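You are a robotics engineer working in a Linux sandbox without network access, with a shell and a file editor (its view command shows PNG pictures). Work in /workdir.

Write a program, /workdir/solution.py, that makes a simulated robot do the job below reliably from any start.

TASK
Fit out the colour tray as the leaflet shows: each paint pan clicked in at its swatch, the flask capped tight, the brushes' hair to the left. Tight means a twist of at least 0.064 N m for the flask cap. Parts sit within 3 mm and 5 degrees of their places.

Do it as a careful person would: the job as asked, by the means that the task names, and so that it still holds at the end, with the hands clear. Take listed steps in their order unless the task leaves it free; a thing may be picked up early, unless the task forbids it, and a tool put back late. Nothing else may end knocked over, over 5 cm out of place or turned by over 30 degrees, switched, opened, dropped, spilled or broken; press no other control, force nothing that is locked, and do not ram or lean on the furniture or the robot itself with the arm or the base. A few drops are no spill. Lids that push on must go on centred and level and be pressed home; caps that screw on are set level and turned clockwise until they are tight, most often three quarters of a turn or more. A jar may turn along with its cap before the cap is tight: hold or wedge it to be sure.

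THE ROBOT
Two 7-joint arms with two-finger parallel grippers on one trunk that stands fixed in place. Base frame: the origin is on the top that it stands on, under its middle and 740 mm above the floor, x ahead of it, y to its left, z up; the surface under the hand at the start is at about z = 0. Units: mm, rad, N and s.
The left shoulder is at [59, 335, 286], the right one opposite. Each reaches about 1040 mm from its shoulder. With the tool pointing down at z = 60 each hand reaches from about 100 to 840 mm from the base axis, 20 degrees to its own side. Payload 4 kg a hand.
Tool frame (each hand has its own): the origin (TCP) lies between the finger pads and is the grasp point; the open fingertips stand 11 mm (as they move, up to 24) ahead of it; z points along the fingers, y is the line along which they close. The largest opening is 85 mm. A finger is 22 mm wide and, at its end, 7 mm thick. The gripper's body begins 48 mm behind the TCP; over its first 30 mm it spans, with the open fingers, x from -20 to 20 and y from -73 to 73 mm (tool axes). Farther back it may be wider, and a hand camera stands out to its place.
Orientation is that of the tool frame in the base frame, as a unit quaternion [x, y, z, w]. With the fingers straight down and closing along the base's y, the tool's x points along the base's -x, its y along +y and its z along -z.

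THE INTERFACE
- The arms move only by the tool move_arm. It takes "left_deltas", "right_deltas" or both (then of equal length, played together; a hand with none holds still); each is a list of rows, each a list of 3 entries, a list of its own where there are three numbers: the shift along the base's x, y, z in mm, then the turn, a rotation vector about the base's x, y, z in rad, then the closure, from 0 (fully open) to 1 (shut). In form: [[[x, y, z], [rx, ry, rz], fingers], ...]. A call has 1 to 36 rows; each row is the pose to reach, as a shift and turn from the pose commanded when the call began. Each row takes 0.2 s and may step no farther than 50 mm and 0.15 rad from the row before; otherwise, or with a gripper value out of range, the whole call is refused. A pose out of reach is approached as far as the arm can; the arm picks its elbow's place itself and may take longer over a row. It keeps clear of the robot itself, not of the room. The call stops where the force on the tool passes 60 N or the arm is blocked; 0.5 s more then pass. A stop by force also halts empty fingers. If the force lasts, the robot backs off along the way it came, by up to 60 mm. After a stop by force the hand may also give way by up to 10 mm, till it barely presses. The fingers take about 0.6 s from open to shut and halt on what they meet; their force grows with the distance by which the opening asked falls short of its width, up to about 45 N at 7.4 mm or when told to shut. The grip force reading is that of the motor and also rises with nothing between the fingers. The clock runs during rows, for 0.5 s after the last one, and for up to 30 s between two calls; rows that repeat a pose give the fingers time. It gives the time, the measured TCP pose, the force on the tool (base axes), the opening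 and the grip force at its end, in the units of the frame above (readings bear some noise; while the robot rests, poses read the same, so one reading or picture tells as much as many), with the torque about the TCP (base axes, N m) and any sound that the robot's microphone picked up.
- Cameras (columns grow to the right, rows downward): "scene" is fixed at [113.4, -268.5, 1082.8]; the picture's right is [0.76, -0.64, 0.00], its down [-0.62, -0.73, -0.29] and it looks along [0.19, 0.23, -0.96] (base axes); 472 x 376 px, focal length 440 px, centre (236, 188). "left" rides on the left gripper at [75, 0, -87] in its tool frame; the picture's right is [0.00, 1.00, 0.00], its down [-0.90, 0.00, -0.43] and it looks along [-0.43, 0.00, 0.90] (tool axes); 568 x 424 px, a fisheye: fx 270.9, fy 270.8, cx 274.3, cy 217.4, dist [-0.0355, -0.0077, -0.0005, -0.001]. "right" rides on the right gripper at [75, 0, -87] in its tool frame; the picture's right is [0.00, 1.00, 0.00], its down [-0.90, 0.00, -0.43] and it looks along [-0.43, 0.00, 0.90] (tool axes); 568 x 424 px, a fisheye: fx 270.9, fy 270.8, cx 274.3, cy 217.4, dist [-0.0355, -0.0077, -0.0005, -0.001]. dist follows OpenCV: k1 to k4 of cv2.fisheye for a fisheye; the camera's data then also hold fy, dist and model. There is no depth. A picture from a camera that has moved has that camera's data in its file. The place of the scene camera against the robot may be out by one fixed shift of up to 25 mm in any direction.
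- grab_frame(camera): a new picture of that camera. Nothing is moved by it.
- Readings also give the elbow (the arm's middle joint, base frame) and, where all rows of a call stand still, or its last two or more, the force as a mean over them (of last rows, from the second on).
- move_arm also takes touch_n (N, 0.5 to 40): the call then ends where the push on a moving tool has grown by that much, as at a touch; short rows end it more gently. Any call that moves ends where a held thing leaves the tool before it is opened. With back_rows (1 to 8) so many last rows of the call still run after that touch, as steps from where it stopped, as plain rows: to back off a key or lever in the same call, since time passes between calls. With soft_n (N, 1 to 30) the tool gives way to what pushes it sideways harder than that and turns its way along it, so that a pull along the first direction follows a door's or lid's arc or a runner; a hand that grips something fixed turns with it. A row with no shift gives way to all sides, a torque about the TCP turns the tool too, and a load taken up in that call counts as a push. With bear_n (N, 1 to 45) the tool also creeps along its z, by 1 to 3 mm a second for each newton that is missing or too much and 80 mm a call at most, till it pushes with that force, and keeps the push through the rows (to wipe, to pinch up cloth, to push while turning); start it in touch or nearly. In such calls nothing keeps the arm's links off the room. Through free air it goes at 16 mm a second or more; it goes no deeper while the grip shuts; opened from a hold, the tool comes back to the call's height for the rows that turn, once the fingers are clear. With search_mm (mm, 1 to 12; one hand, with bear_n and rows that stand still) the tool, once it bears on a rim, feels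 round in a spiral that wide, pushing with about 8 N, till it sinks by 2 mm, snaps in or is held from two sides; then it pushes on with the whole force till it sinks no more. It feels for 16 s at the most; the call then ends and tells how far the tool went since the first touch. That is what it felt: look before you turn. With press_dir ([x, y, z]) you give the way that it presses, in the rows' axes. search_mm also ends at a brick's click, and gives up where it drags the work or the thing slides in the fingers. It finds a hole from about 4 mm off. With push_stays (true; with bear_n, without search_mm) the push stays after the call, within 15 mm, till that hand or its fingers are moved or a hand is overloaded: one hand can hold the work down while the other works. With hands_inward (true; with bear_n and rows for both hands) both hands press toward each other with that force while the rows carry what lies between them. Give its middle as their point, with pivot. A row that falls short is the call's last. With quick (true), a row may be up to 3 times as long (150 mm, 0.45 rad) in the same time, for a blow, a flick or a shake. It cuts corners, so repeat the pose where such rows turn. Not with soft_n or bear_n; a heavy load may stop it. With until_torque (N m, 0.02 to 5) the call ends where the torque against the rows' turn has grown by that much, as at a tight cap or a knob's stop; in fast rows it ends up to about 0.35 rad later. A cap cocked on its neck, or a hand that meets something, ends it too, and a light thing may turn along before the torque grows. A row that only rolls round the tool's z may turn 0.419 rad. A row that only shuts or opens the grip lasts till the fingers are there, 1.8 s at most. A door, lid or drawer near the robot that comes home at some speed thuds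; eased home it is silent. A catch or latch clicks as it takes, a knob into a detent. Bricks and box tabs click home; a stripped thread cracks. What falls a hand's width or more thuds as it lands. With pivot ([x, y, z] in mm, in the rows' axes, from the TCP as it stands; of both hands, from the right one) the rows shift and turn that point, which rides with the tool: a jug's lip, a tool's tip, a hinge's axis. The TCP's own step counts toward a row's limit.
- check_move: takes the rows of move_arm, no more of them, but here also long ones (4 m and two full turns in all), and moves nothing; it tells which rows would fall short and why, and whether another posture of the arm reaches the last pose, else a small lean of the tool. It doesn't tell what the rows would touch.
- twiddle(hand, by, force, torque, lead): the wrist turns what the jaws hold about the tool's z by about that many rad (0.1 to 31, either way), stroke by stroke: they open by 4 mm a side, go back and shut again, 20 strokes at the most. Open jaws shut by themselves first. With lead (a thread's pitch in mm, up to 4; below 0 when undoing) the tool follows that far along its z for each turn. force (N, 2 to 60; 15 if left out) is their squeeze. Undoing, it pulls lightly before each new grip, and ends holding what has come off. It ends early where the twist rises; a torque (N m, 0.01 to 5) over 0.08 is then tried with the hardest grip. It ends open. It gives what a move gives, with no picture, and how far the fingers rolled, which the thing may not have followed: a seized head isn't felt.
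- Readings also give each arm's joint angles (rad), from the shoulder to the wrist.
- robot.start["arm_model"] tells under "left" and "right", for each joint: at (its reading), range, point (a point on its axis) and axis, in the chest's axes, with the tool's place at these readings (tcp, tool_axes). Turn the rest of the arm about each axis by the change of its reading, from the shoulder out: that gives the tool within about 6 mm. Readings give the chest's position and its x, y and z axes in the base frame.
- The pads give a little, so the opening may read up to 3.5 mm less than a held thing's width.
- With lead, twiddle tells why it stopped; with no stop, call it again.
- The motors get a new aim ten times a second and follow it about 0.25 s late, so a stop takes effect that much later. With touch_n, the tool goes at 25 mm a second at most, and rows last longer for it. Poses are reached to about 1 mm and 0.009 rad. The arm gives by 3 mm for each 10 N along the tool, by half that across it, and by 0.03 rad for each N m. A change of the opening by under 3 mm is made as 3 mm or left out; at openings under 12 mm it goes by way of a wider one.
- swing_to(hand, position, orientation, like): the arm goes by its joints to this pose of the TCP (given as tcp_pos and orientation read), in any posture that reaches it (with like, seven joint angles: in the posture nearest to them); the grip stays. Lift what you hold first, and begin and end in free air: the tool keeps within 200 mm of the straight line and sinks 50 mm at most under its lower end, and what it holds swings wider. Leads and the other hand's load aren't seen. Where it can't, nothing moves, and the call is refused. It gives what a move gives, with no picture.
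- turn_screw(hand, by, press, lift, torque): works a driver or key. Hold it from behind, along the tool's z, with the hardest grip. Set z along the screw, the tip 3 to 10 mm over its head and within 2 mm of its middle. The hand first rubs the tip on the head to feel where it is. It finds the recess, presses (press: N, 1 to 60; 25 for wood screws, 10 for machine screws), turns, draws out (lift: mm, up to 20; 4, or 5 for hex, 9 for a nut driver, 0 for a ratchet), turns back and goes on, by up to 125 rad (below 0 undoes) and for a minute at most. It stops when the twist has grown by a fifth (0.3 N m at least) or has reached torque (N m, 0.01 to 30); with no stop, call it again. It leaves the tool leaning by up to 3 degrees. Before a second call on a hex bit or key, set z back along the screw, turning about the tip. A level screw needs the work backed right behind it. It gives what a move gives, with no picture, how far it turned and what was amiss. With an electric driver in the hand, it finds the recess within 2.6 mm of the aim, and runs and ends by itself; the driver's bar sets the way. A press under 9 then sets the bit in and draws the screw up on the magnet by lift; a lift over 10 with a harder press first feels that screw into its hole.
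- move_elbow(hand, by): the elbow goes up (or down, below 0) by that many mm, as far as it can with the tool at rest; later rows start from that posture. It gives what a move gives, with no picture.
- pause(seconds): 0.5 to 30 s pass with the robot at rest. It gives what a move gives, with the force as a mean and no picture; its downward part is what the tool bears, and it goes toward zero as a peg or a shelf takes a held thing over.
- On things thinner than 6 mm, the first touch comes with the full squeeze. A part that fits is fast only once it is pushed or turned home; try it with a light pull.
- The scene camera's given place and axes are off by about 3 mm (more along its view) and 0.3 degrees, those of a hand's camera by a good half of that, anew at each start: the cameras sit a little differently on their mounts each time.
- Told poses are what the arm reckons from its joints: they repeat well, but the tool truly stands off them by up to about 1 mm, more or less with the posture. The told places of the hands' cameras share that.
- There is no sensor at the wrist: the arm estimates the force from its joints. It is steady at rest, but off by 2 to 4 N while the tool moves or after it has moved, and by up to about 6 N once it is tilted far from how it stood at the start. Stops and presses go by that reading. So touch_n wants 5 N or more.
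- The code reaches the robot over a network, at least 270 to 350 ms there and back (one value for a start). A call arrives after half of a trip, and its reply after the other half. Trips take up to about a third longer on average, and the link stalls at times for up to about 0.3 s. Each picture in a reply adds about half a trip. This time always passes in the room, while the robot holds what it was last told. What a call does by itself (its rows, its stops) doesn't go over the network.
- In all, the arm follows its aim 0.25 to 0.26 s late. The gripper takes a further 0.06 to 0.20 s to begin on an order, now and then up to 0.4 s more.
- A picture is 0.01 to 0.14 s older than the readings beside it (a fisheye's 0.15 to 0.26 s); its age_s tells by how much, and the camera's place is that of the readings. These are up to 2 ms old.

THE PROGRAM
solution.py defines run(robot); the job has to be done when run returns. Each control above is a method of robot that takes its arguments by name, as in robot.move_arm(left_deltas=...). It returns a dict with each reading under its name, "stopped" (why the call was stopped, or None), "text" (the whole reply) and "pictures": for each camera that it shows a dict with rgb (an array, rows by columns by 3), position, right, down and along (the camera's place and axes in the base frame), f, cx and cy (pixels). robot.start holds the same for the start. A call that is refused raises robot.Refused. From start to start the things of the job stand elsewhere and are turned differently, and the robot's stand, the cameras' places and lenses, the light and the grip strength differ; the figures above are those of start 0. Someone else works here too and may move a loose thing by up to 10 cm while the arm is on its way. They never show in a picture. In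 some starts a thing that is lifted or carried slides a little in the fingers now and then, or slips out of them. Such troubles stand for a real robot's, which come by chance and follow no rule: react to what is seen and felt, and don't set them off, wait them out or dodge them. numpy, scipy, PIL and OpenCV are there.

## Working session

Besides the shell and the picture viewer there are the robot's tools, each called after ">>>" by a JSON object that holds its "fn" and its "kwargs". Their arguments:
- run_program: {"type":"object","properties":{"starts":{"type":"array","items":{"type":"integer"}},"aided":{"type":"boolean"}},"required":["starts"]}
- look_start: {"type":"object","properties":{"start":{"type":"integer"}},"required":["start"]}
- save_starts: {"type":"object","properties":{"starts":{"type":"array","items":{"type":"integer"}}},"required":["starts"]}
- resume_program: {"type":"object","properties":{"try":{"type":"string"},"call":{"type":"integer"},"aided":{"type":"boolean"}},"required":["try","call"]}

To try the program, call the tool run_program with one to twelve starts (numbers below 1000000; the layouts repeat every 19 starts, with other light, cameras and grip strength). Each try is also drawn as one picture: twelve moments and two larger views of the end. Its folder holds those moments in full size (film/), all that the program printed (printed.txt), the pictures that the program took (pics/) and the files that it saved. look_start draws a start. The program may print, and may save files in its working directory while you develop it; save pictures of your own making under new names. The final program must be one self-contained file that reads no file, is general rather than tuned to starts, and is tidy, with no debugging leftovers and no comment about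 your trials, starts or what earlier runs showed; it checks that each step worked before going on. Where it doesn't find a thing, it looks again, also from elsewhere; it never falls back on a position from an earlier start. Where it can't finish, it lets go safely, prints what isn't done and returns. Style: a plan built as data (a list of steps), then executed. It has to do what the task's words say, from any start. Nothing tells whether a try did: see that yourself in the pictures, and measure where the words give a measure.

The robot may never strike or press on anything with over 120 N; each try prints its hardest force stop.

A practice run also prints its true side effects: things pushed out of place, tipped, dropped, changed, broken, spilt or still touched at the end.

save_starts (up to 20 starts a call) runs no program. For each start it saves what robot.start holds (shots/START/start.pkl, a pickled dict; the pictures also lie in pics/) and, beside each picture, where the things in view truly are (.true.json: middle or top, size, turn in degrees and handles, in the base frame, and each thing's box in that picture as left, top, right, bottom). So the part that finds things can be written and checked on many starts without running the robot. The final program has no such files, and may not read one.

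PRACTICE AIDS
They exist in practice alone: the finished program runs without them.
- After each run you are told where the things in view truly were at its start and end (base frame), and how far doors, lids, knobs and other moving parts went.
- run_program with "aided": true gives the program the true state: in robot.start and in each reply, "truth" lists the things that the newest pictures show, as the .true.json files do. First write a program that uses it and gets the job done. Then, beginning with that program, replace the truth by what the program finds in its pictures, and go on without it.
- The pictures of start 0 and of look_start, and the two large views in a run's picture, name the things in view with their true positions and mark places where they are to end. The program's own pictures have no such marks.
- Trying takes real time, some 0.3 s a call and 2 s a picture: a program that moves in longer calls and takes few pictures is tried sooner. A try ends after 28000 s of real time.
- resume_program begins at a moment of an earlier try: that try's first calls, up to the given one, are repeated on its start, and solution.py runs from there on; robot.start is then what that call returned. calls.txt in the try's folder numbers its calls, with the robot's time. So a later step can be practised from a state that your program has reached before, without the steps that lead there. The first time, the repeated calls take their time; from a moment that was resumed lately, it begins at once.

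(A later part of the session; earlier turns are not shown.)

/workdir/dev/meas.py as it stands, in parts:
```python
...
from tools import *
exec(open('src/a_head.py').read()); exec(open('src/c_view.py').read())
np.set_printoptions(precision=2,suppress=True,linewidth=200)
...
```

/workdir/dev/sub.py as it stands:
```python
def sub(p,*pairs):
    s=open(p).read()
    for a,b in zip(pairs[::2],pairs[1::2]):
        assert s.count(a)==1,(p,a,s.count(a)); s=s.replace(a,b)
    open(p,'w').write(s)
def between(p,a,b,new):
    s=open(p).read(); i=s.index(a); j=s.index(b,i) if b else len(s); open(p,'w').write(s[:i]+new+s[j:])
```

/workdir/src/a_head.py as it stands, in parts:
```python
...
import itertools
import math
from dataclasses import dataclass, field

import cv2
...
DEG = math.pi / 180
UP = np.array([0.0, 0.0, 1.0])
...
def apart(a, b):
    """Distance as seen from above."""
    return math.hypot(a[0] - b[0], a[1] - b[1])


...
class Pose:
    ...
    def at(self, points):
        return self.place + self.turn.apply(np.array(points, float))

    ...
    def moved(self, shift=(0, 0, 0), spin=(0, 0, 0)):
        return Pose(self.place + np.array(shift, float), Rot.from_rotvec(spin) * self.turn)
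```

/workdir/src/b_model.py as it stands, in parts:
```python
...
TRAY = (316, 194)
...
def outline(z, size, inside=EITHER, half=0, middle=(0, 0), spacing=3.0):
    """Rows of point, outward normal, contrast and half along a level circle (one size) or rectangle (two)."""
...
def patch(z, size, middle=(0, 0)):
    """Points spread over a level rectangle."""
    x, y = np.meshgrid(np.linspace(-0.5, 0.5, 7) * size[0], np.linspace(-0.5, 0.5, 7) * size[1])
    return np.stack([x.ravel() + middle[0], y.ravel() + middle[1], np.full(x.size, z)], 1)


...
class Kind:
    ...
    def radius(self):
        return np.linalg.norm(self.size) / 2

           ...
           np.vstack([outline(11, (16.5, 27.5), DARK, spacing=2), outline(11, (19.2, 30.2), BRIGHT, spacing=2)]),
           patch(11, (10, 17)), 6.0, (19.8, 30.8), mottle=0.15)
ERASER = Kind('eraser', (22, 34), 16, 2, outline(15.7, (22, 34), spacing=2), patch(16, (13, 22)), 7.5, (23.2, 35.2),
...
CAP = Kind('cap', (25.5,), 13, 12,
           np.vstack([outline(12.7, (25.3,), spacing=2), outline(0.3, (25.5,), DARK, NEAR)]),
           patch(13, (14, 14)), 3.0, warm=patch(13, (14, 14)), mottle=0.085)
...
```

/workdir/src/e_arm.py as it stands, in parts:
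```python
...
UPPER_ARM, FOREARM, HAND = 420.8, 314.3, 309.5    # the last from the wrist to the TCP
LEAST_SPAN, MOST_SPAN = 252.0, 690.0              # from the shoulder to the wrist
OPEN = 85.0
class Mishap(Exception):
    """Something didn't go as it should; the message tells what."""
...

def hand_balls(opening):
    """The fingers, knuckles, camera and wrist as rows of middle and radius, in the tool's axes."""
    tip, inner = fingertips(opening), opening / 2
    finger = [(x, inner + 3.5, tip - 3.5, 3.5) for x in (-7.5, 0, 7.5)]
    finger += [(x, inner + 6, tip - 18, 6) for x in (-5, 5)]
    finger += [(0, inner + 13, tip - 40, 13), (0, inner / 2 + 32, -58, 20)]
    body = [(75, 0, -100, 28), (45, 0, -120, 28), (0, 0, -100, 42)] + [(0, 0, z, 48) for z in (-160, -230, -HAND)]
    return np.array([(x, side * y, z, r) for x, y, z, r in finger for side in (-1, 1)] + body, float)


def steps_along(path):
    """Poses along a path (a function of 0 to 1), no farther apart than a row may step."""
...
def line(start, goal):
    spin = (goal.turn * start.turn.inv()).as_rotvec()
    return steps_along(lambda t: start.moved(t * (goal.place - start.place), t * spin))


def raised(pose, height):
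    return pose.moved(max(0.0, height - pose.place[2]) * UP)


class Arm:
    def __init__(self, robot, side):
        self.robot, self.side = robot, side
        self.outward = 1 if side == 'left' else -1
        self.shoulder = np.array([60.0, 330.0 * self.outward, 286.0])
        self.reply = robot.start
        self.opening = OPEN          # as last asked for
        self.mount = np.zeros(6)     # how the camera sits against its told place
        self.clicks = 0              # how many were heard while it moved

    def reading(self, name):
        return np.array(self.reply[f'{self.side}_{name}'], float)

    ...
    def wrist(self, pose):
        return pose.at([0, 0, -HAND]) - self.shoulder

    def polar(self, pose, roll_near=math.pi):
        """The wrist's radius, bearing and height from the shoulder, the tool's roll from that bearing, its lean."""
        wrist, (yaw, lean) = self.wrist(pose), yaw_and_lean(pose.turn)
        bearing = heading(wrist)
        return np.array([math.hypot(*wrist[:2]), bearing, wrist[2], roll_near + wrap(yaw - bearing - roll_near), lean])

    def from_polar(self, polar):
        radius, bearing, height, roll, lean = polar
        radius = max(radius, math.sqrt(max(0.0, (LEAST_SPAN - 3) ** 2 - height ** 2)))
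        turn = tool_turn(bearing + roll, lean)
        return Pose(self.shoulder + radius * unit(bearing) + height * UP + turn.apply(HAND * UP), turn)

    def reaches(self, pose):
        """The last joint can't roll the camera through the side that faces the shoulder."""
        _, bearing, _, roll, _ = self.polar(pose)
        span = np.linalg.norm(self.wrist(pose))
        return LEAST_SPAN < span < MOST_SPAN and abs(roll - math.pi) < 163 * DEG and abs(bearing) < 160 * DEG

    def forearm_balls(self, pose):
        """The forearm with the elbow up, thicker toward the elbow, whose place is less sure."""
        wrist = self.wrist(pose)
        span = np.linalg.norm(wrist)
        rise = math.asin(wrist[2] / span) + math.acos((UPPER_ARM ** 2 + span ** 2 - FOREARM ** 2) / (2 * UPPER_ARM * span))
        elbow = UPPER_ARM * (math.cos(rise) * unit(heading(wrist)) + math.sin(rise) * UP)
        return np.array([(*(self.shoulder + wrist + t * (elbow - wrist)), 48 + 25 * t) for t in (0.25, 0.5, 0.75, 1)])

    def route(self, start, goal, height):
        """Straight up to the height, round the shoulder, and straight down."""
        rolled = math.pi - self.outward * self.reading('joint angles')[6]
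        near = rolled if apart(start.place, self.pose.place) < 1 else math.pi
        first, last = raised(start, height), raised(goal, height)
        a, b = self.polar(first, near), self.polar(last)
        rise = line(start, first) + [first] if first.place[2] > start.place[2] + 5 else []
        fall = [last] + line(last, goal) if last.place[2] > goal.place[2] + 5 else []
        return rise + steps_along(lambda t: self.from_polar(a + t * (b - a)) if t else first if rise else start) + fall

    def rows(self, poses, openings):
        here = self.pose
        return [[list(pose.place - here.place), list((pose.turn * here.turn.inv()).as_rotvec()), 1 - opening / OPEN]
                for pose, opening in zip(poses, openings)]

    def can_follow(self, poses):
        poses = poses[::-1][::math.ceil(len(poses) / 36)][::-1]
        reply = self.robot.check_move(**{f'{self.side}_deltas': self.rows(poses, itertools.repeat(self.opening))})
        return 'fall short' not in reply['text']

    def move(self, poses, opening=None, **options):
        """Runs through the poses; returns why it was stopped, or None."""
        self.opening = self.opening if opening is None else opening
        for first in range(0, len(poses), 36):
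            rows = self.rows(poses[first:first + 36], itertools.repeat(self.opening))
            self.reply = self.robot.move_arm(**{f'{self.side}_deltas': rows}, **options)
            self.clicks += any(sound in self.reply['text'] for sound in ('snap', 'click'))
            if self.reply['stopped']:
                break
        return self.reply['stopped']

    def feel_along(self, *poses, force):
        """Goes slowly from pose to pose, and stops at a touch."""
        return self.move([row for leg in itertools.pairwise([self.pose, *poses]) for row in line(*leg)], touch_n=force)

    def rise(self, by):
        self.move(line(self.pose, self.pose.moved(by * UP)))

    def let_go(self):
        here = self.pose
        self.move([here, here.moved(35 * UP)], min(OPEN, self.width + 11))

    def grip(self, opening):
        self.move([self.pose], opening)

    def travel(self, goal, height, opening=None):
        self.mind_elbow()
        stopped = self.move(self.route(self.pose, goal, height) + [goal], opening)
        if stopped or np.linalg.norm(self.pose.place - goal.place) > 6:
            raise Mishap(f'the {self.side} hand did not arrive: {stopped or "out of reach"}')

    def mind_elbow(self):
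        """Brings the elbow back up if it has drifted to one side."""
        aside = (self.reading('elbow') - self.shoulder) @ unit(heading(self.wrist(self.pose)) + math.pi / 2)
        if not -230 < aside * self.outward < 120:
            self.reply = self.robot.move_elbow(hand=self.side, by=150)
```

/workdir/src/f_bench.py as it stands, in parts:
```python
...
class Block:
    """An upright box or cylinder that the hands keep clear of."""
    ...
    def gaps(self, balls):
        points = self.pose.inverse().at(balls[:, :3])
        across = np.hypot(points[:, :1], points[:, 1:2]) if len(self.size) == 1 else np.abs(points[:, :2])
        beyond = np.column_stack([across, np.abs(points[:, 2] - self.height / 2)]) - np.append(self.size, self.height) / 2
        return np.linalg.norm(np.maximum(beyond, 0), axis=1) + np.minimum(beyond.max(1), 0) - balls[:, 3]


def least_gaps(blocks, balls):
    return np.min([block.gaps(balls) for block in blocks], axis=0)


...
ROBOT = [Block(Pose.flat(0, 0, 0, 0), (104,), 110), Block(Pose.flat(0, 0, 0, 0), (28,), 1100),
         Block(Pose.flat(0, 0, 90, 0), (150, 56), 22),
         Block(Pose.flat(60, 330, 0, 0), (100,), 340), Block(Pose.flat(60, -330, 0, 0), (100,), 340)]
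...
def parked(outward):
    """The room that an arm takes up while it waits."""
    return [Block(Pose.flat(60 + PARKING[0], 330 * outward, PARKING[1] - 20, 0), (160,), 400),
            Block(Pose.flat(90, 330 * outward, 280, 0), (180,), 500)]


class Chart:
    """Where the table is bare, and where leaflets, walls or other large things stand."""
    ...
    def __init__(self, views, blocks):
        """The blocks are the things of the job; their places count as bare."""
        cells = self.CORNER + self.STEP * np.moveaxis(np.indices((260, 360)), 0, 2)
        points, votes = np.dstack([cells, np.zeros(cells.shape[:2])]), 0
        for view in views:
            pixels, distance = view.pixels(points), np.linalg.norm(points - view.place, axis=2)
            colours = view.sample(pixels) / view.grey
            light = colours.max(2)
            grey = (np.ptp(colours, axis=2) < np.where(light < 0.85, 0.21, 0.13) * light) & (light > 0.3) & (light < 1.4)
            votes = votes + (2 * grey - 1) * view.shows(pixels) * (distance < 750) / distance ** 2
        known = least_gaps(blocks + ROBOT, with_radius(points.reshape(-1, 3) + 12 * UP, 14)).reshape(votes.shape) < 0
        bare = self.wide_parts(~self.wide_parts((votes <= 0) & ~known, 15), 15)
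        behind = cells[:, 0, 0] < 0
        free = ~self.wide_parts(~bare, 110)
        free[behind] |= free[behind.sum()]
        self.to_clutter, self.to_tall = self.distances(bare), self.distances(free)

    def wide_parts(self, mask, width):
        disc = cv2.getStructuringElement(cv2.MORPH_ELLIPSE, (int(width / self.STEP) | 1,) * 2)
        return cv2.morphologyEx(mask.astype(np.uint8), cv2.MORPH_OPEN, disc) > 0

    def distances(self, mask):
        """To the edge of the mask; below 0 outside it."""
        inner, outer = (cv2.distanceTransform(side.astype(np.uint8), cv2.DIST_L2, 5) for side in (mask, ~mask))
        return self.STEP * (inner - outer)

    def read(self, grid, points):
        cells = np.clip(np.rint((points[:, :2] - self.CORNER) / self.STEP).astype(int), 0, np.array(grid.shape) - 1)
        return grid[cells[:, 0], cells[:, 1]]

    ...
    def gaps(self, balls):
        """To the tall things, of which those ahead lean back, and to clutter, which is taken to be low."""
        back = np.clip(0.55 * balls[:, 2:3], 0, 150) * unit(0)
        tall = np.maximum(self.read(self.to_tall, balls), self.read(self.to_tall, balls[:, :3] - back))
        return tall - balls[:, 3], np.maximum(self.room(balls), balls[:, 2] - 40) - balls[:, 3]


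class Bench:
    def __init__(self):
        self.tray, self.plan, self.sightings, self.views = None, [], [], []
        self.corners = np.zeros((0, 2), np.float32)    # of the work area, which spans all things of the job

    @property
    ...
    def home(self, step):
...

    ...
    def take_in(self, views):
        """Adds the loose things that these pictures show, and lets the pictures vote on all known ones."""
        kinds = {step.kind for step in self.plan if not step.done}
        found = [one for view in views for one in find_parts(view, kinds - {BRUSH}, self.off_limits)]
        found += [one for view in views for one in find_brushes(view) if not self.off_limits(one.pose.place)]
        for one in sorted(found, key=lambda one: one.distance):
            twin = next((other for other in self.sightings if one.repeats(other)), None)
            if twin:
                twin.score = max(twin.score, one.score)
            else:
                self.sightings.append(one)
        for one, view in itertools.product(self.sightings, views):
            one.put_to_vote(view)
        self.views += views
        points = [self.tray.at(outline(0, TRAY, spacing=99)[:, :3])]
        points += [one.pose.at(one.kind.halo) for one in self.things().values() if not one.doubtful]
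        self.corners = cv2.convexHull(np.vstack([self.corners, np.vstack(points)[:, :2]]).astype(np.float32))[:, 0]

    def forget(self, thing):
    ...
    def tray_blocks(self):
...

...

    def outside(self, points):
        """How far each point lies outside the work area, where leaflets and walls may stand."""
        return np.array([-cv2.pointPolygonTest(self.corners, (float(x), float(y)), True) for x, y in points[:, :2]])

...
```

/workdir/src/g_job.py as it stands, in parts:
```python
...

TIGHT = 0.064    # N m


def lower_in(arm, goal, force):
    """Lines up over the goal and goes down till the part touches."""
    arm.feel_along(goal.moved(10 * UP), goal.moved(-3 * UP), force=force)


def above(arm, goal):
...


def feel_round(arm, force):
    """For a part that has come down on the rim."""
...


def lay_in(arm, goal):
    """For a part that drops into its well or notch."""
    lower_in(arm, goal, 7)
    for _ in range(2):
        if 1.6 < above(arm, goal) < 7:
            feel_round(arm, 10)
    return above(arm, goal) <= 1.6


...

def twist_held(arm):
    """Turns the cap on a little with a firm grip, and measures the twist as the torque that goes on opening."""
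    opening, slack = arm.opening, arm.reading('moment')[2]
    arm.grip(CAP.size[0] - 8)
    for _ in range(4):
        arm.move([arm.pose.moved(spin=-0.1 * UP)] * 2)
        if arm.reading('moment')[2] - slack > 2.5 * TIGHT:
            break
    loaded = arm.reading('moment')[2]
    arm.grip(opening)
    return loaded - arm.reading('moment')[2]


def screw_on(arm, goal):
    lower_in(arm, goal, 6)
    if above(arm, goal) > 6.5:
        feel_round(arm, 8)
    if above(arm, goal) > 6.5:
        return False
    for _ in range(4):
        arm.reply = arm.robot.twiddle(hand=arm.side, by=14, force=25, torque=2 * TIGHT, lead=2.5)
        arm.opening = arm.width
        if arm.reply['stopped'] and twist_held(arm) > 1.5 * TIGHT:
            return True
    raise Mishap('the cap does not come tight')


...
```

View /workdir/v/b.png

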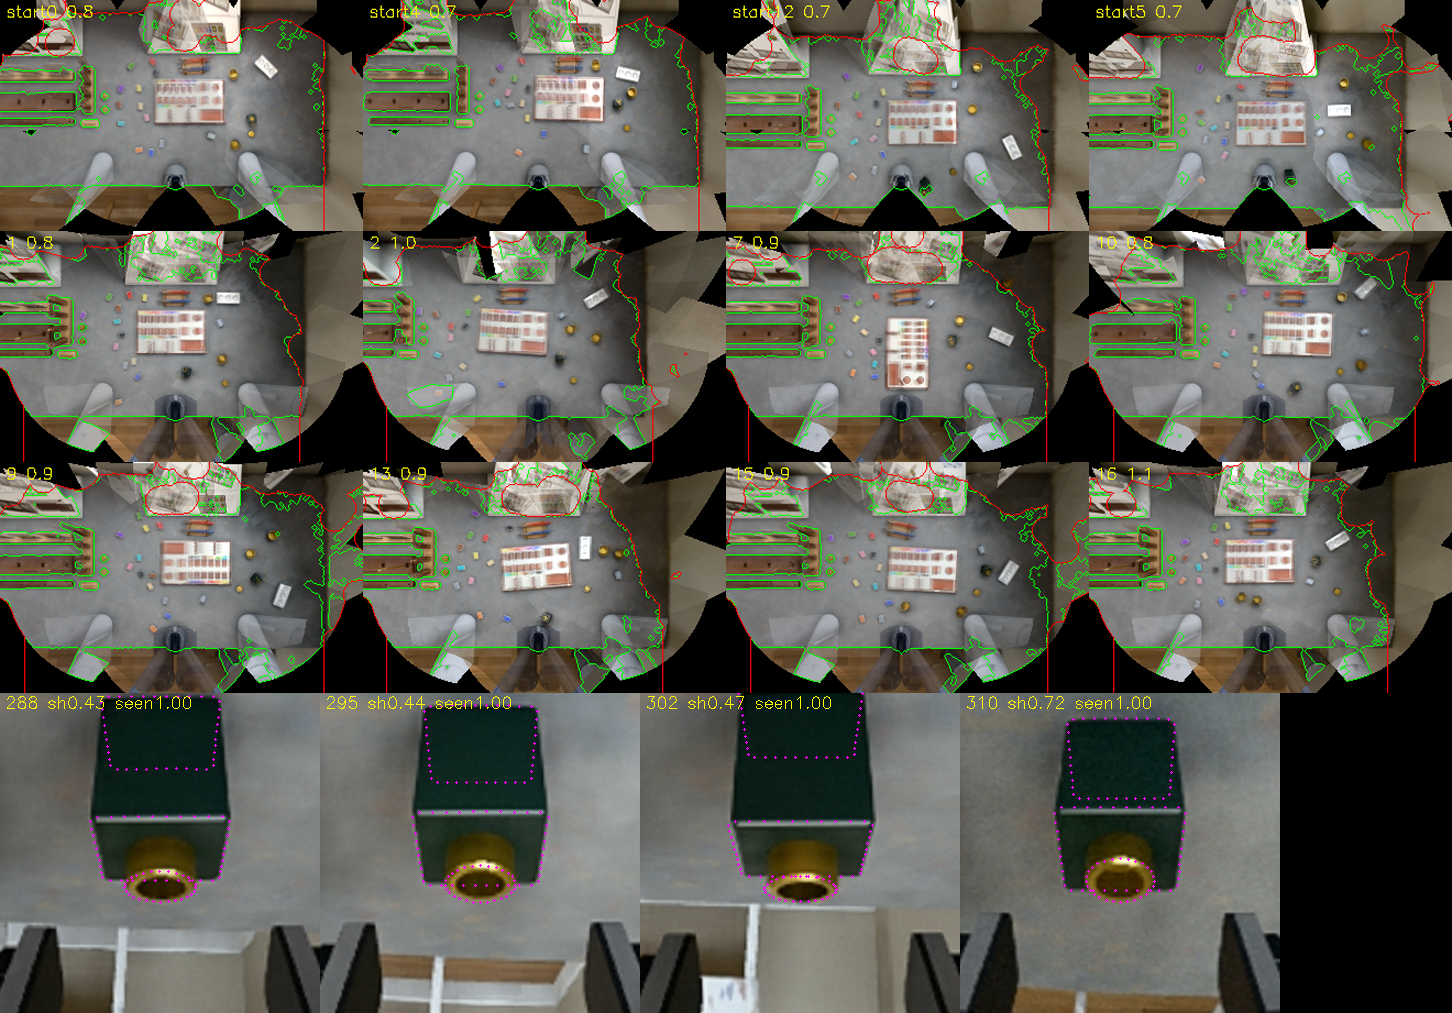

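```bash
cd /workdir && python - <<'EOF'
exec(open('dev/sub.py').read())
sub('src/f_bench.py','''        bare = self.wide_parts(~self.wide_parts((votes <= 0) & ~known, 15), 15)
        behind = cells[:, 0, 0] < 0
        free = ~self.wide_parts(~bare, 110)
''','''        _, labels = cv2.connectedComponents(self.wide_parts((votes > 0) | known, 25).astype(np.uint8), connectivity=4)
        bare = ~self.wide_parts(labels != np.bincount(labels[known]).argmax(), 15)
        behind = cells[:, 0, 0] < 0
        free = bare | (self.distances(self.wide_parts(~bare, 130)) < -30)
''',"(light < 1.4)","(light < 1.3)",
'''        self.tray, self.plan, self.sightings, self.views = None, [], [], []
        self.corners = np.zeros((0, 2), np.float32)    # of the work area, which spans all things of the job
''','''        self.tray, self.chart, self.plan, self.sightings = None, None, [], []
''','''        self.views += views
        points = [self.tray.at(outline(0, TRAY, spacing=99)[:, :3])]
        points += [one.pose.at(one.kind.halo) for one in self.things().values() if not one.doubtful]
        self.corners = cv2.convexHull(np.vstack([self.corners, np.vstack(points)[:, :2]]).astype(np.float32))[:, 0]
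''','''
    def draw_chart(self, views):
        things = [one for one in self.things().values() if one.support > 1]
        self.chart = Chart(views, self.tray_blocks() + [Block(one.pose, one.kind.size, one.kind.top) for one in things])
''')
between('src/f_bench.py','    def outside(',None,'''    def risk(self, arm, pose, hand):
        """How near the arm comes to the robot itself and to the room; the hand's balls are in the base frame."""
        balls = np.vstack([hand, arm.forearm_balls(pose)])
        to_robot = least_gaps(ROBOT + parked(-arm.outward), balls).min()
        to_tall, to_clutter = (gaps.min() for gaps in self.chart.gaps(balls)) if self.chart else (99, 99)
        return (0.1 * max(0, 30 - to_robot) + 2 * max(0, -to_robot)
                + 0.06 * max(0, 25 - to_tall) + 0.4 * max(0, -to_tall) + 0.1 * max(0, -to_clutter))

    def awkwardness(self, arm, pose, opening, blocks):
        """How ill a tool pose suits the arm and the room round it; infinite where it can't be taken."""
        if not arm.reaches(pose):
            return math.inf
        hand, span = hand_balls(pose, opening), np.linalg.norm(arm.wrist(pose))
        near = [block for block in blocks if apart(block.pose.place, pose.place) < 160 + max(block.size) / 2]
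        to_things = least_gaps(near, hand).min() if near else 99
        cost = (self.risk(arm, pose, hand) + 0.4 * max(0, 4 - to_things) + 3 * max(0, -to_things)
                + 0.02 * max(0, span - 560) + 0.2 * max(0, 255 - span))
        return cost if cost < 35 else math.inf

    def safe_route(self, arm, goal, height, opening, then=()):
        """The poses of a way to the goal that keeps clear and that the arm can follow, or None."""
        def risk_at(polar):
            pose = arm.from_polar(polar)
            return self.risk(arm, pose, hand_balls(pose, opening))

        def cost(vias):
            legs = list(itertools.pairwise([first, *vias, last]))
            lengths = [np.abs((b - a) * [1, a[0], 1, 100, HAND]).max() for a, b in legs]
            worst = max(risk_at(a + t * (b - a)) for (a, b), length in zip(legs, lengths)
                        for t in np.linspace(0, 1, int(length / 45) + 2))
            return worst + 0.002 * sum(lengths) * bool(vias)

        def ways():
            if cost(()) < max(risk_at(first), risk_at(last)) + 1:
                yield ()
            yield from sorted([(), *arm.detours(first, last)], key=cost)[:4]

        first, last = arm.ends(goal, height)
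        routes = (arm.route(goal, height, vias) for vias in ways())
        return next((route for route in routes if arm.can_follow([*route, *then])), None)
''')
sub('src/e_arm.py',"LEAST_SPAN, MOST_SPAN = 252.0","LEAST_SPAN, MOST_SPAN = 238.0","(LEAST_SPAN - 3) ** 2","LEAST_SPAN ** 2",
'''def hand_balls(opening):
    """The fingers, knuckles, camera and wrist as rows of middle and radius, in the tool's axes."""''','''def hand_balls(pose, opening):
    """The fingers, knuckles, camera and wrist as rows of middle and radius."""''',
'''    return np.array([(x, side * y, z, r) for x, y, z, r in finger for side in (-1, 1)] + body, float)
''','''    balls = np.array([(x, side * y, z, r) for x, y, z, r in finger for side in (-1, 1)] + body, float)
    return np.column_stack([pose.at(balls[:, :3]), balls[:, 3]])
''',"        self.clicks = 0              # how many were heard while it moved\n","        self.clicked = False         # whether the last thing heard was a part snapping in\n",
"""            self.clicks += any(sound in self.reply['text'] for sound in ('snap', 'click'))
""","""            for sound in re.findall(r'\\b(snap|pop)\\b', self.reply['text']):
                self.clicked = sound == 'snap'
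""","        span = np.linalg.norm(wrist)\n","        span = min(np.linalg.norm(wrist), UPPER_ARM + FOREARM - 1)\n")
sub('src/a_head.py',"import math\n","import math\nimport re\n")
between('src/e_arm.py','    def route(','    def rows(','''    def ends(self, goal, height):
        """The polar places at that height over the tool and over the goal."""
        rolled = math.pi - self.outward * self.reading('joint angles')[6]
        return self.polar(raised(self.pose, height), rolled), self.polar(raised(goal, height))

    def detours(self, a, b):
        """Rows of polar places by which to go round something on the way from a to b."""
        bearings = (a[1], b[1], (a[1] + b[1]) / 2, -self.outward * 55 * DEG)
        rows = []
        for level, attitude in itertools.product((max(a[2], b[2]), max(a[2], b[2]) + 110), (a[3:], b[3:])):
            rows += [([radius, bearing, level, *attitude],) for radius in (a[0], b[0], 240) for bearing in bearings]
            rows += [([240, a[1], level, *attitude], [240, b[1], level, *end[3:]]) for end in (a, b)]
        return [tuple(map(np.array, row)) for row in rows if math.hypot(row[0][0], row[0][2]) < MOST_SPAN]

    def route(self, goal, height, vias=()):
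        """Straight up to the height, round the shoulder by way of those polar places, and straight down."""
        start, (a, b) = self.pose, self.ends(goal, height)
        first, last = raised(start, height), raised(goal, height)
        poses = line(start, first) + [first] if first.place[2] > start.place[2] + 5 else []
        for p, q in itertools.pairwise([a, *vias, b]):
            poses += steps_along(lambda t: self.from_polar(p + t * (q - p)) if t else [start, *poses][-1])
        poses += [last] + line(last, goal) if last.place[2] > goal.place[2] + 5 else []
        return poses + [goal]

''')
between('src/e_arm.py','    def travel(','    def mind_elbow','''    def follow(self, route, opening=None):
        stopped = self.move(route, opening)
        if stopped and 'left the tool' in stopped:
            raise Mishap('it slipped out of the fingers')
        if stopped or np.linalg.norm(self.pose.place - route[-1].place) > 6:
            raise Mishap(f'the {self.side} hand did not arrive')

''')
sub('src/b_model.py',"patch(11, (10, 17)), 6.0,","patch(11, (10, 17)), 7.0,")
between('src/g_job.py','def lay_in(','def twist_held','''def press(arm, force):
    arm.feel_along(arm.pose.moved(-40 * UP), force=force)


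def lay_in(arm, goal):
    """For a part that drops into its well or notch."""
    lower_in(arm, goal, 7)
    for _ in range(2):
        if 1.6 < above(arm, goal) < 7:
            feel_round(arm, 10)
    if above(arm, goal) > 1.6:
        return False
    arm.let_go()
    return True


def click_in(arm, goal):
    """For a pan. If it doesn't snap in while it is held, the fingertips press it home."""
    arm.clicked = False
    lower_in(arm, goal, 8)
    if 2.8 < above(arm, goal) < 7 and not arm.clicked:
        feel_round(arm, 20)
    if not arm.clicked:
        if above(arm, goal) > 2.8:
            return False
        press(arm, 18)
    arm.let_go()
    for force in (20, 32):
        if not arm.clicked:
            arm.grip(12)
            press(arm, force)
            arm.rise(20)
    if not arm.clicked:
        raise Flaw('it lies in its well, but no click was heard')
    return True


''')
between('src/g_job.py','    for _ in range(4):\n        arm.reply = arm.robot.twiddle','# -----','''    rolled = 0.0
    for _ in range(3):
        rolled += twiddle(arm, 13, torque=2 * TIGHT, lead=PITCH)
        if arm.reply['stopped'] and twist_held(arm) > 1.5 * TIGHT:
            if rolled < 2.5:
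                break
            arm.let_go()
            return True
    twiddle(arm, -min(rolled + 2, 13), lead=-PITCH)
    arm.grip(CAP.size[0] - 8)
    return False


''')
sub('src/g_job.py','''def screw_on(arm, goal):
''','''def twiddle(arm, by, **options):
    arm.reply = arm.robot.twiddle(hand=arm.side, by=by, force=25, **options)
    arm.opening = arm.width
    return abs(arm.reply['fingers rolled'])


def screw_on(arm, goal):
    """For the cap. One that jams at once or never comes tight is undone again."""
''',"TIGHT = 0.064    # N m\n",'''TIGHT = 0.064    # N m
PITCH = 2.5      # of the cap's thread


class Flaw(Exception):
    """A part has been left at its place, but not as it should be."""
''')
EOF
grep -h -o "fingers rolled.\{0,90\}" runs/01[56]*/log.txt | head -5; grep -n "rolled" dev/*.py runs/01[34]*/log.txt | cut -c1-100 | head -3; grep -o "keys.\{0,700\}" runs/01[34]*/log.txt | head -1;  grep -h twiddle runs/013_start*/log.txt | tail -1 | cut -c1-400
```

```text
fingers rolled: 9.268', 'strokes: 5']
fingers rolled: 9.338', 'strokes: 5']
fingers rolled: 5.411', 'strokes: 2']
fingers rolled: 0.0', 'strokes: 0']
fingers rolled: 0.0', 'strokes: 0']
runs/013_start4/log.txt:36:  99.7 twiddle right [ 404.  -202.5   83.7] [-174.3   -0.5] w 38.8 F [ 0.
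runs/014_start4/log.txt:22:fingers rolled: 6.004
runs/014_start4/log.txt:24: 109.1 twiddle [ 404.4 -203.    82.4] [14.   0.6] w 38.8 F [-0.7 -1.6  0.
  99.7 twiddle right [ 404.  -202.5   83.7] [-174.3   -0.5] w 38.8 F [ 0.2 -1.8 -0.1] M [ 0.29  0.05 -0.11] q [ 0.66  0.51  0.42  2.09 -0.36  0.62  0.11]  ['fingers rolled: 6.004', 'strokes: 3']
```

```bash
cd /workdir; wc -l src/*; cat src/a_head.py src/b_model.py
```

```text
   66 src/a_head.py
  117 src/b_model.py
  122 src/c_view.py
  187 src/d_find.py
  192 src/e_arm.py
  210 src/f_bench.py
  435 src/g_job.py
 1329 total
"""Fits out the colour tray: pans, eraser, tile, cups, flask, cap and brushes, in the leaflet's order.

Units are mm, rad, N and s. The tray's own axes are X to the leaflet's right and Y to its back.
"""
import functools
import itertools
import math
import re
from dataclasses import dataclass, field

import cv2
import numpy as np
from scipy.optimize import linear_sum_assignment
from scipy.spatial.transform import Rotation as Rot

DEG = math.pi / 180
UP = np.array([0.0, 0.0, 1.0])


def unit(angle):
    return np.array([math.cos(angle), math.sin(angle), 0.0])


def about_z(angle):
    return Rot.from_rotvec(angle * UP)


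def wrap(angle, period=2 * math.pi):
    return (angle + period / 2) % period - period / 2


def heading(vector):
    return math.atan2(vector[1], vector[0])


def apart(a, b):
    """Distance as seen from above."""
    return math.hypot(a[0] - b[0], a[1] - b[1])


@dataclass
class Pose:
    place: np.ndarray
    turn: Rot

    @staticmethod
    def flat(x, y, z, yaw):
        return Pose(np.array([x, y, z], float), about_z(yaw))

    @property
    def yaw(self):
        return heading(self.turn.apply([1.0, 0, 0]))

    def at(self, points):
        return self.place + self.turn.apply(np.array(points, float))

    def inverse(self):
        return Pose(-self.turn.inv().apply(self.place), self.turn.inv())

    def __mul__(self, other):
        return Pose(self.at(other.place), self.turn * other.turn)

    def moved(self, shift=(0, 0, 0), spin=(0, 0, 0)):
        return Pose(self.place + np.array(shift, float), Rot.from_rotvec(spin) * self.turn)


# ---------------------------------------------------------------- the kit

TRAY = (316, 194)
PLATE, FLOOR = 19.0, 14.0    # heights of the tray's white plate and of its wells' floors
RAIL_TOP, NOTCH = 34.0, 25.0
RAILS = (-90, -12)
EITHER, BRIGHT, DARK, WARM = range(4)    # an outline's inside against its outside
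OUTWARD = np.array([(0, 0, 0), (-1, -1, -1), (1, 1, 1), (-1, 0, 1)])    # how red, green and blue then change
NEAR, FAR = 1, -1            # the half of an outline that can be told apart


def outline(z, size, inside=EITHER, half=0, middle=(0, 0), spacing=3.0):
    """Rows of point, outward normal, contrast and half along a level circle (one size) or rectangle (two)."""
    if len(size) == 1:
        angles = np.linspace(0, 2 * math.pi, int(math.pi * size[0] / spacing), endpoint=False)
        rows = [(*(unit(a) * size[0] / 2), *unit(a)) for a in angles]
    else:
        rows = []
        for k in range(4):
            depth, length = size[k % 2] / 2, size[1 - k % 2] - 4
            normal, tangent = unit(k * math.pi / 2), unit((k + 1) * math.pi / 2)
            for t in np.linspace(-length / 2, length / 2, max(2, int(length / spacing) + 1)):
                rows.append((*(normal * depth + tangent * t), *normal))
    return np.array([(x + middle[0], y + middle[1], z, *normal, inside, half) for x, y, _, *normal in rows])


def patch(z, size, middle=(0, 0)):
    """Points spread over a level rectangle."""
    x, y = np.meshgrid(np.linspace(-0.5, 0.5, 7) * size[0], np.linspace(-0.5, 0.5, 7) * size[1])
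    return np.stack([x.ravel() + middle[0], y.ravel() + middle[1], np.full(x.size, z)], 1)


def brush_edges():
    """The handle's sides and end, and both ends of the ferrule; the hair points along -x."""
    sides = [(x, 4.5 * side, 4.5, 0, side, 0, EITHER, 0) for x in range(-22, 48, 4) for side in (-1, 1)]
    ends = [(x, y, z, way, 0, 0, inside, 0) for y in np.linspace(-1.5, 1.5, 6)
            for x, z, way, inside in ((-53.2, 7.5, -1, BRIGHT), (-25, 8.5, 1, BRIGHT), (75, 5, 1, EITHER))]
    return np.array(sides + ends, float)


@dataclass(eq=False)
class Kind:
    """A sort of part. Its own origin is the middle of its foot."""
    name: str
    size: tuple          # seen from above: a diameter, or lengths along its x and y
    height: float        # of the top that is seen from above
    symmetry: int        # how many turns about z leave it the same
    edges: np.ndarray
    face: np.ndarray     # points that show its colour
    tips: float          # how far over its foot the fingertips end when it is gripped
    well: tuple = ()
    warm: np.ndarray = None          # points that are brass or brown
    warmth: float = 0.3              # their saturation, at least
    brightness: tuple = (0.2, 9)     # of the face, against the table
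    saturation: float = 1.0          # at most
    mottle: float = 1.0              # at most

    @property
    def round(self):
        return len(self.size) == 1

    @property
    def radius(self):
        return np.linalg.norm(self.size) / 2

    @property
    def top(self):
        return self.edges[:, 2].max()

    def halo(self):
        """Points all round it, a little way off."""
        return outline(self.height, tuple(length + 22 for length in self.size), spacing=5)[:, :3]


PAN = Kind('pan', (19, 30), 11, 2,
           np.vstack([outline(11, (16.5, 27.5), DARK, spacing=2), outline(11, (19.2, 30.2), BRIGHT, spacing=2)]),
           patch(11, (10, 17)), 7.0, (19.8, 30.8), mottle=0.15)
ERASER = Kind('eraser', (22, 34), 16, 2, outline(15.7, (22, 34), spacing=2), patch(16, (13, 22)), 7.5, (23.2, 35.2),
              brightness=(1.3, 2.6), saturation=0.25, mottle=0.05)
TILE = Kind('tile', (100, 48), 15, 2, outline(14.7, (100, 48), BRIGHT), patch(15, (80, 36)), 7.0, (101.3, 49.1),
            brightness=(1.5, 9), saturation=0.2)
CUP = Kind('cup', (37.5,), 28, 12,
           np.vstack([outline(27.3, (37.2,), WARM, FAR, spacing=2), outline(28, (37.2,), BRIGHT, NEAR, spacing=2),
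                      outline(0.5, (32,), WARM, NEAR, spacing=2)]),
           patch(28, (22, 22)), 12.0, (33.1,), warm=patch(28, (22, 22)))
FLASK = Kind('flask', (34, 34), 42, 4,
             np.vstack([outline(41.5, (33.7, 33.7), EITHER, FAR), outline(52, (18,), BRIGHT, spacing=2),
                        outline(0.5, (33.7, 33.7), DARK, NEAR)]),
             outline(42, (27, 27), spacing=2)[:, :3], 18.0, (35.2, 35.2),
             warm=patch(52, (11, 11)), brightness=(0, 1.5), saturation=0.5)
CAP = Kind('cap', (25.5,), 13, 12,
           np.vstack([outline(12.7, (25.3,), spacing=2), outline(0.3, (25.5,), DARK, NEAR)]),
           patch(13, (14, 14)), 3.0, warm=patch(13, (14, 14)), mottle=0.085)
BRUSH = Kind('brush', (150, 9), 9, 1, brush_edges(), patch(5, (70, 5), (15, 0)), -1.0,
             warm=patch(5, (6, 1), (-58, 0)), warmth=0.1)

# Hue (degrees), saturation and brightness against the grey table.
PAINTS = {
    'yellow': (51, 0.46, 1.62), 'orange': (23, 0.52, 1.57), 'red': (2, 0.68, 1.66), 'pink': (338, 0.30, 1.54),
    'purple': (270, 0.60, 1.54), 'blue': (229, 0.59, 1.47), 'teal': (185, 0.61, 1.43), 'green': (100, 0.61, 1.31),
    'buff': (39, 0.27, 1.55), 'umber': (18, 0.54, 1.05), 'grey': (217, 0.12, 1.27), 'black': (225, 0.11, 0.49)}

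PAN_WELLS = [(-132 + 29 * k, y) for y in (55, 1) for k in range(6)]
SWATCHES = [(x, 83.4 if y > 30 else -22.4) for x, y in PAN_WELLS]
WELLS = {**{well: PAN for well in PAN_WELLS},
         (62, 2): ERASER, (94, -60): TILE, (122, 60): CUP, (122, 2): CUP, (62, 60): FLASK}


def tray_edges(filled):
    parts = [outline(PLATE, (306.4, 184.3), BRIGHT, spacing=7)]
    parts += [outline(PLATE, kind.well, DARK, middle=well, spacing=6)
              for well, kind in WELLS.items() if well not in filled]
    parts += [outline(PLATE, (21.8, 9.8), DARK, middle=swatch, spacing=8) for swatch in SWATCHES]
    return np.vstack(parts)
```

```bash
cd /workdir; cat src/c_view.py
```

```text
# ---------------------------------------------------------------- pictures and edge fits

class View:
    """A hand camera's picture, with its lens and the part of it that the gripper leaves free."""

    def __init__(self, picture, opening, mount):
        self.picture = picture
        self.image = cv2.GaussianBlur(picture['rgb'].astype(np.float32), (0, 0), 0.6)
        self.focal, self.centre = np.array([[picture['f'], picture['fy']], [picture['cx'], picture['cy']]])
        self.gap, self.flank = 1.93 * (opening / 2 - 2), 2.6 * (opening / 2 + 22)
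        self.set_mount(mount)

    def grey(self):
        """The colour of the table, which is the commonest of the dull colours in the picture."""
        colours = self.image[4:240:4, 100:460:4].reshape(-1, 3)
        dull = (np.ptp(colours, axis=1) < 0.4 * colours.max(1)) & (colours.min(1) > 40) & (colours.max(1) < 215)
        return np.median(colours[dull] if dull.any() else colours, 0) + 1

    def set_mount(self, mount):
        """Corrects the told camera by a shift (mm) and a turn (mrad) in its own axes."""
        told = np.array([self.picture[key] for key in ('right', 'down', 'along')], float)
        self.place = np.array(self.picture['position'], float) + mount[:3] @ told
        self.axes = Rot.from_rotvec(mount[3:] / 1000).as_matrix().T @ told

    def pixels(self, points):
        q = (points - self.place) @ self.axes.T
        across = np.hypot(q[..., 0], q[..., 1]) + 1e-9
        angle = np.minimum(np.arctan2(across, q[..., 2]), 1.3)
        bent = angle * np.polyval([*self.picture['dist'][::-1], 1], angle * angle)
        return self.centre + self.focal * q[..., :2] * (bent / across)[..., None]

    def shows(self, pixels):
        side, row = np.abs(pixels[..., 0] - self.centre[0]), pixels[..., 1]
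        inside = (row > 3) & (np.hypot(side, row - self.centre[1]) < 266)
        return inside & ((row < 240) | ((side < self.gap) & (row < 330)) | ((side > self.flank) & (row < 290)))

    def covers(self, points):
        """Whether these points show, and from near enough."""
        return np.linalg.norm(points.mean(0) - self.place) < 480 and self.shows(self.pixels(points)).mean() > 0.95

    def sample(self, pixels):
        pixels = pixels.astype(np.float32)
        return cv2.remap(self.image, pixels[..., 0], pixels[..., 1], cv2.INTER_LINEAR)

    def colours(self, points):
        """The colours at those of the points that show."""
        pixels = self.pixels(points)
        pixels = pixels[self.shows(pixels)]
        return self.sample(pixels[None])[0] if len(pixels) else np.zeros((0, 3))

    def from_above(self, middle, half, z, step):
        """The plane at height z as a square picture (columns along x, rows along y), and where it is valid."""
        ticks = np.arange(-half, half + step / 2, step)
        x, y = np.meshgrid(middle[0] + ticks, middle[1] + ticks)
        points = np.dstack([x, y, np.full_like(x, z)])
        pixels = self.pixels(points)
        return self.sample(pixels), self.shows(pixels), points


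SLIDE = np.eye(6)[[0, 1, 5]] * [[1], [1], [DEG]]
SLIDE_AND_RISE = np.vstack([SLIDE, np.eye(6)[2]])


@dataclass
class Fit:
    pose: Pose
    share: float = 0.0
    seen: float = 0.0
    matches: tuple = ()


def robust_step(slopes, misses, stiffness):
    """The step that best takes up the misses, little swayed by outliers and held back by a prior."""
    step = np.zeros(slopes.shape[1])
    for scale in (1.5, 0.8, 0.5, 0.5):
        weighted = slopes.T / (1 + ((misses - slopes @ step) / scale) ** 2)
        step = np.linalg.solve(weighted @ slopes + np.diag(stiffness), weighted @ misses)
    return step


def fit_edges(view, edges, pose, reach, freedoms=SLIDE):
    """Lays a model's edges on the picture's. Each freedom is a shift and a turn; the first ones are searched."""
    for stage in range(3):
        points, outward = pose.at(edges[:, :3]), pose.turn.apply(edges[:, 3:6])
        pixels = view.pixels(points)
        facing = np.sign(((view.place - points) * outward).sum(1))
        wanted = edges[:, 7] * facing >= 0
        used = wanted & view.shows(pixels)
        if used.sum() < 8:
            return Fit(pose)
        points, outward, pixels, model = points[used], outward[used], pixels[used], edges[used]
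        along = view.pixels(points + np.cross(pose.turn.apply(UP), outward)) - pixels
        normal = along[:, ::-1] * [1, -1] / np.linalg.norm(along, axis=1)[:, None]
        normal *= np.sign(((view.pixels(points + outward) - pixels) * normal).sum(1))[:, None]
        slopes = np.stack([((view.pixels(points + f[:3] + np.cross(f[3:], points - pose.place)) - pixels)
                            * normal).sum(1) for f in freedoms], 1)
        searched = slopes[:, :len(reach)]
        span = int(2 * (np.abs(searched) @ reach).max()) + 2 if stage == 0 else 3
        profile = view.sample(pixels[:, None] + normal[:, None] * (np.arange(-span - 2, span + 3) / 2)[:, None])
        rise = profile[:, 4:] - profile[:, :-4]
        strength = np.linalg.norm(rise, axis=2) * ((rise * OUTWARD[model[:, 6:7].astype(int)]).sum(2) >= 0)
        rows = np.arange(len(points))
        if stage == 0:
            counts = np.clip(np.abs(searched).max(0) * reach / 1.2, 1, 12).astype(int)
            grid = np.array(list(itertools.product(*[np.linspace(-r, r, 2 * n + 1) for r, n in zip(reach, counts)])))
            index = np.rint(2 * grid @ searched.T).astype(int) + span
            gain = np.sqrt(np.minimum(strength, 150))[rows, index].mean(1)
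            step = np.zeros(len(freedoms))
            step[:len(reach)] = grid[np.argmax(gain * (1 - 0.03 * ((grid / reach) ** 2).sum(1)))]
        else:
            peak = np.clip(strength.argmax(1), 1, 2 * span - 1)
            before, top, after = (strength[rows, peak + k] for k in (-1, 0, 1))
            misses = (peak - span + np.clip((before - after) / (2 * (before - 2 * top + after) - 1e-6), -1, 1)) / 2
            good = (top > 14) & (top >= before) & (top >= after)
            step = robust_step(slopes[good], misses[good], np.full(len(freedoms), 0.3))
            good &= np.abs(misses - slopes @ step) < 0.9
        pose = pose.moved(*np.split(step @ freedoms, 2))
    matches = model[good, :3], (pixels + normal * misses[:, None])[good], normal[good]
    return Fit(pose, good.mean(), used.sum() / wanted.sum(), matches)
```

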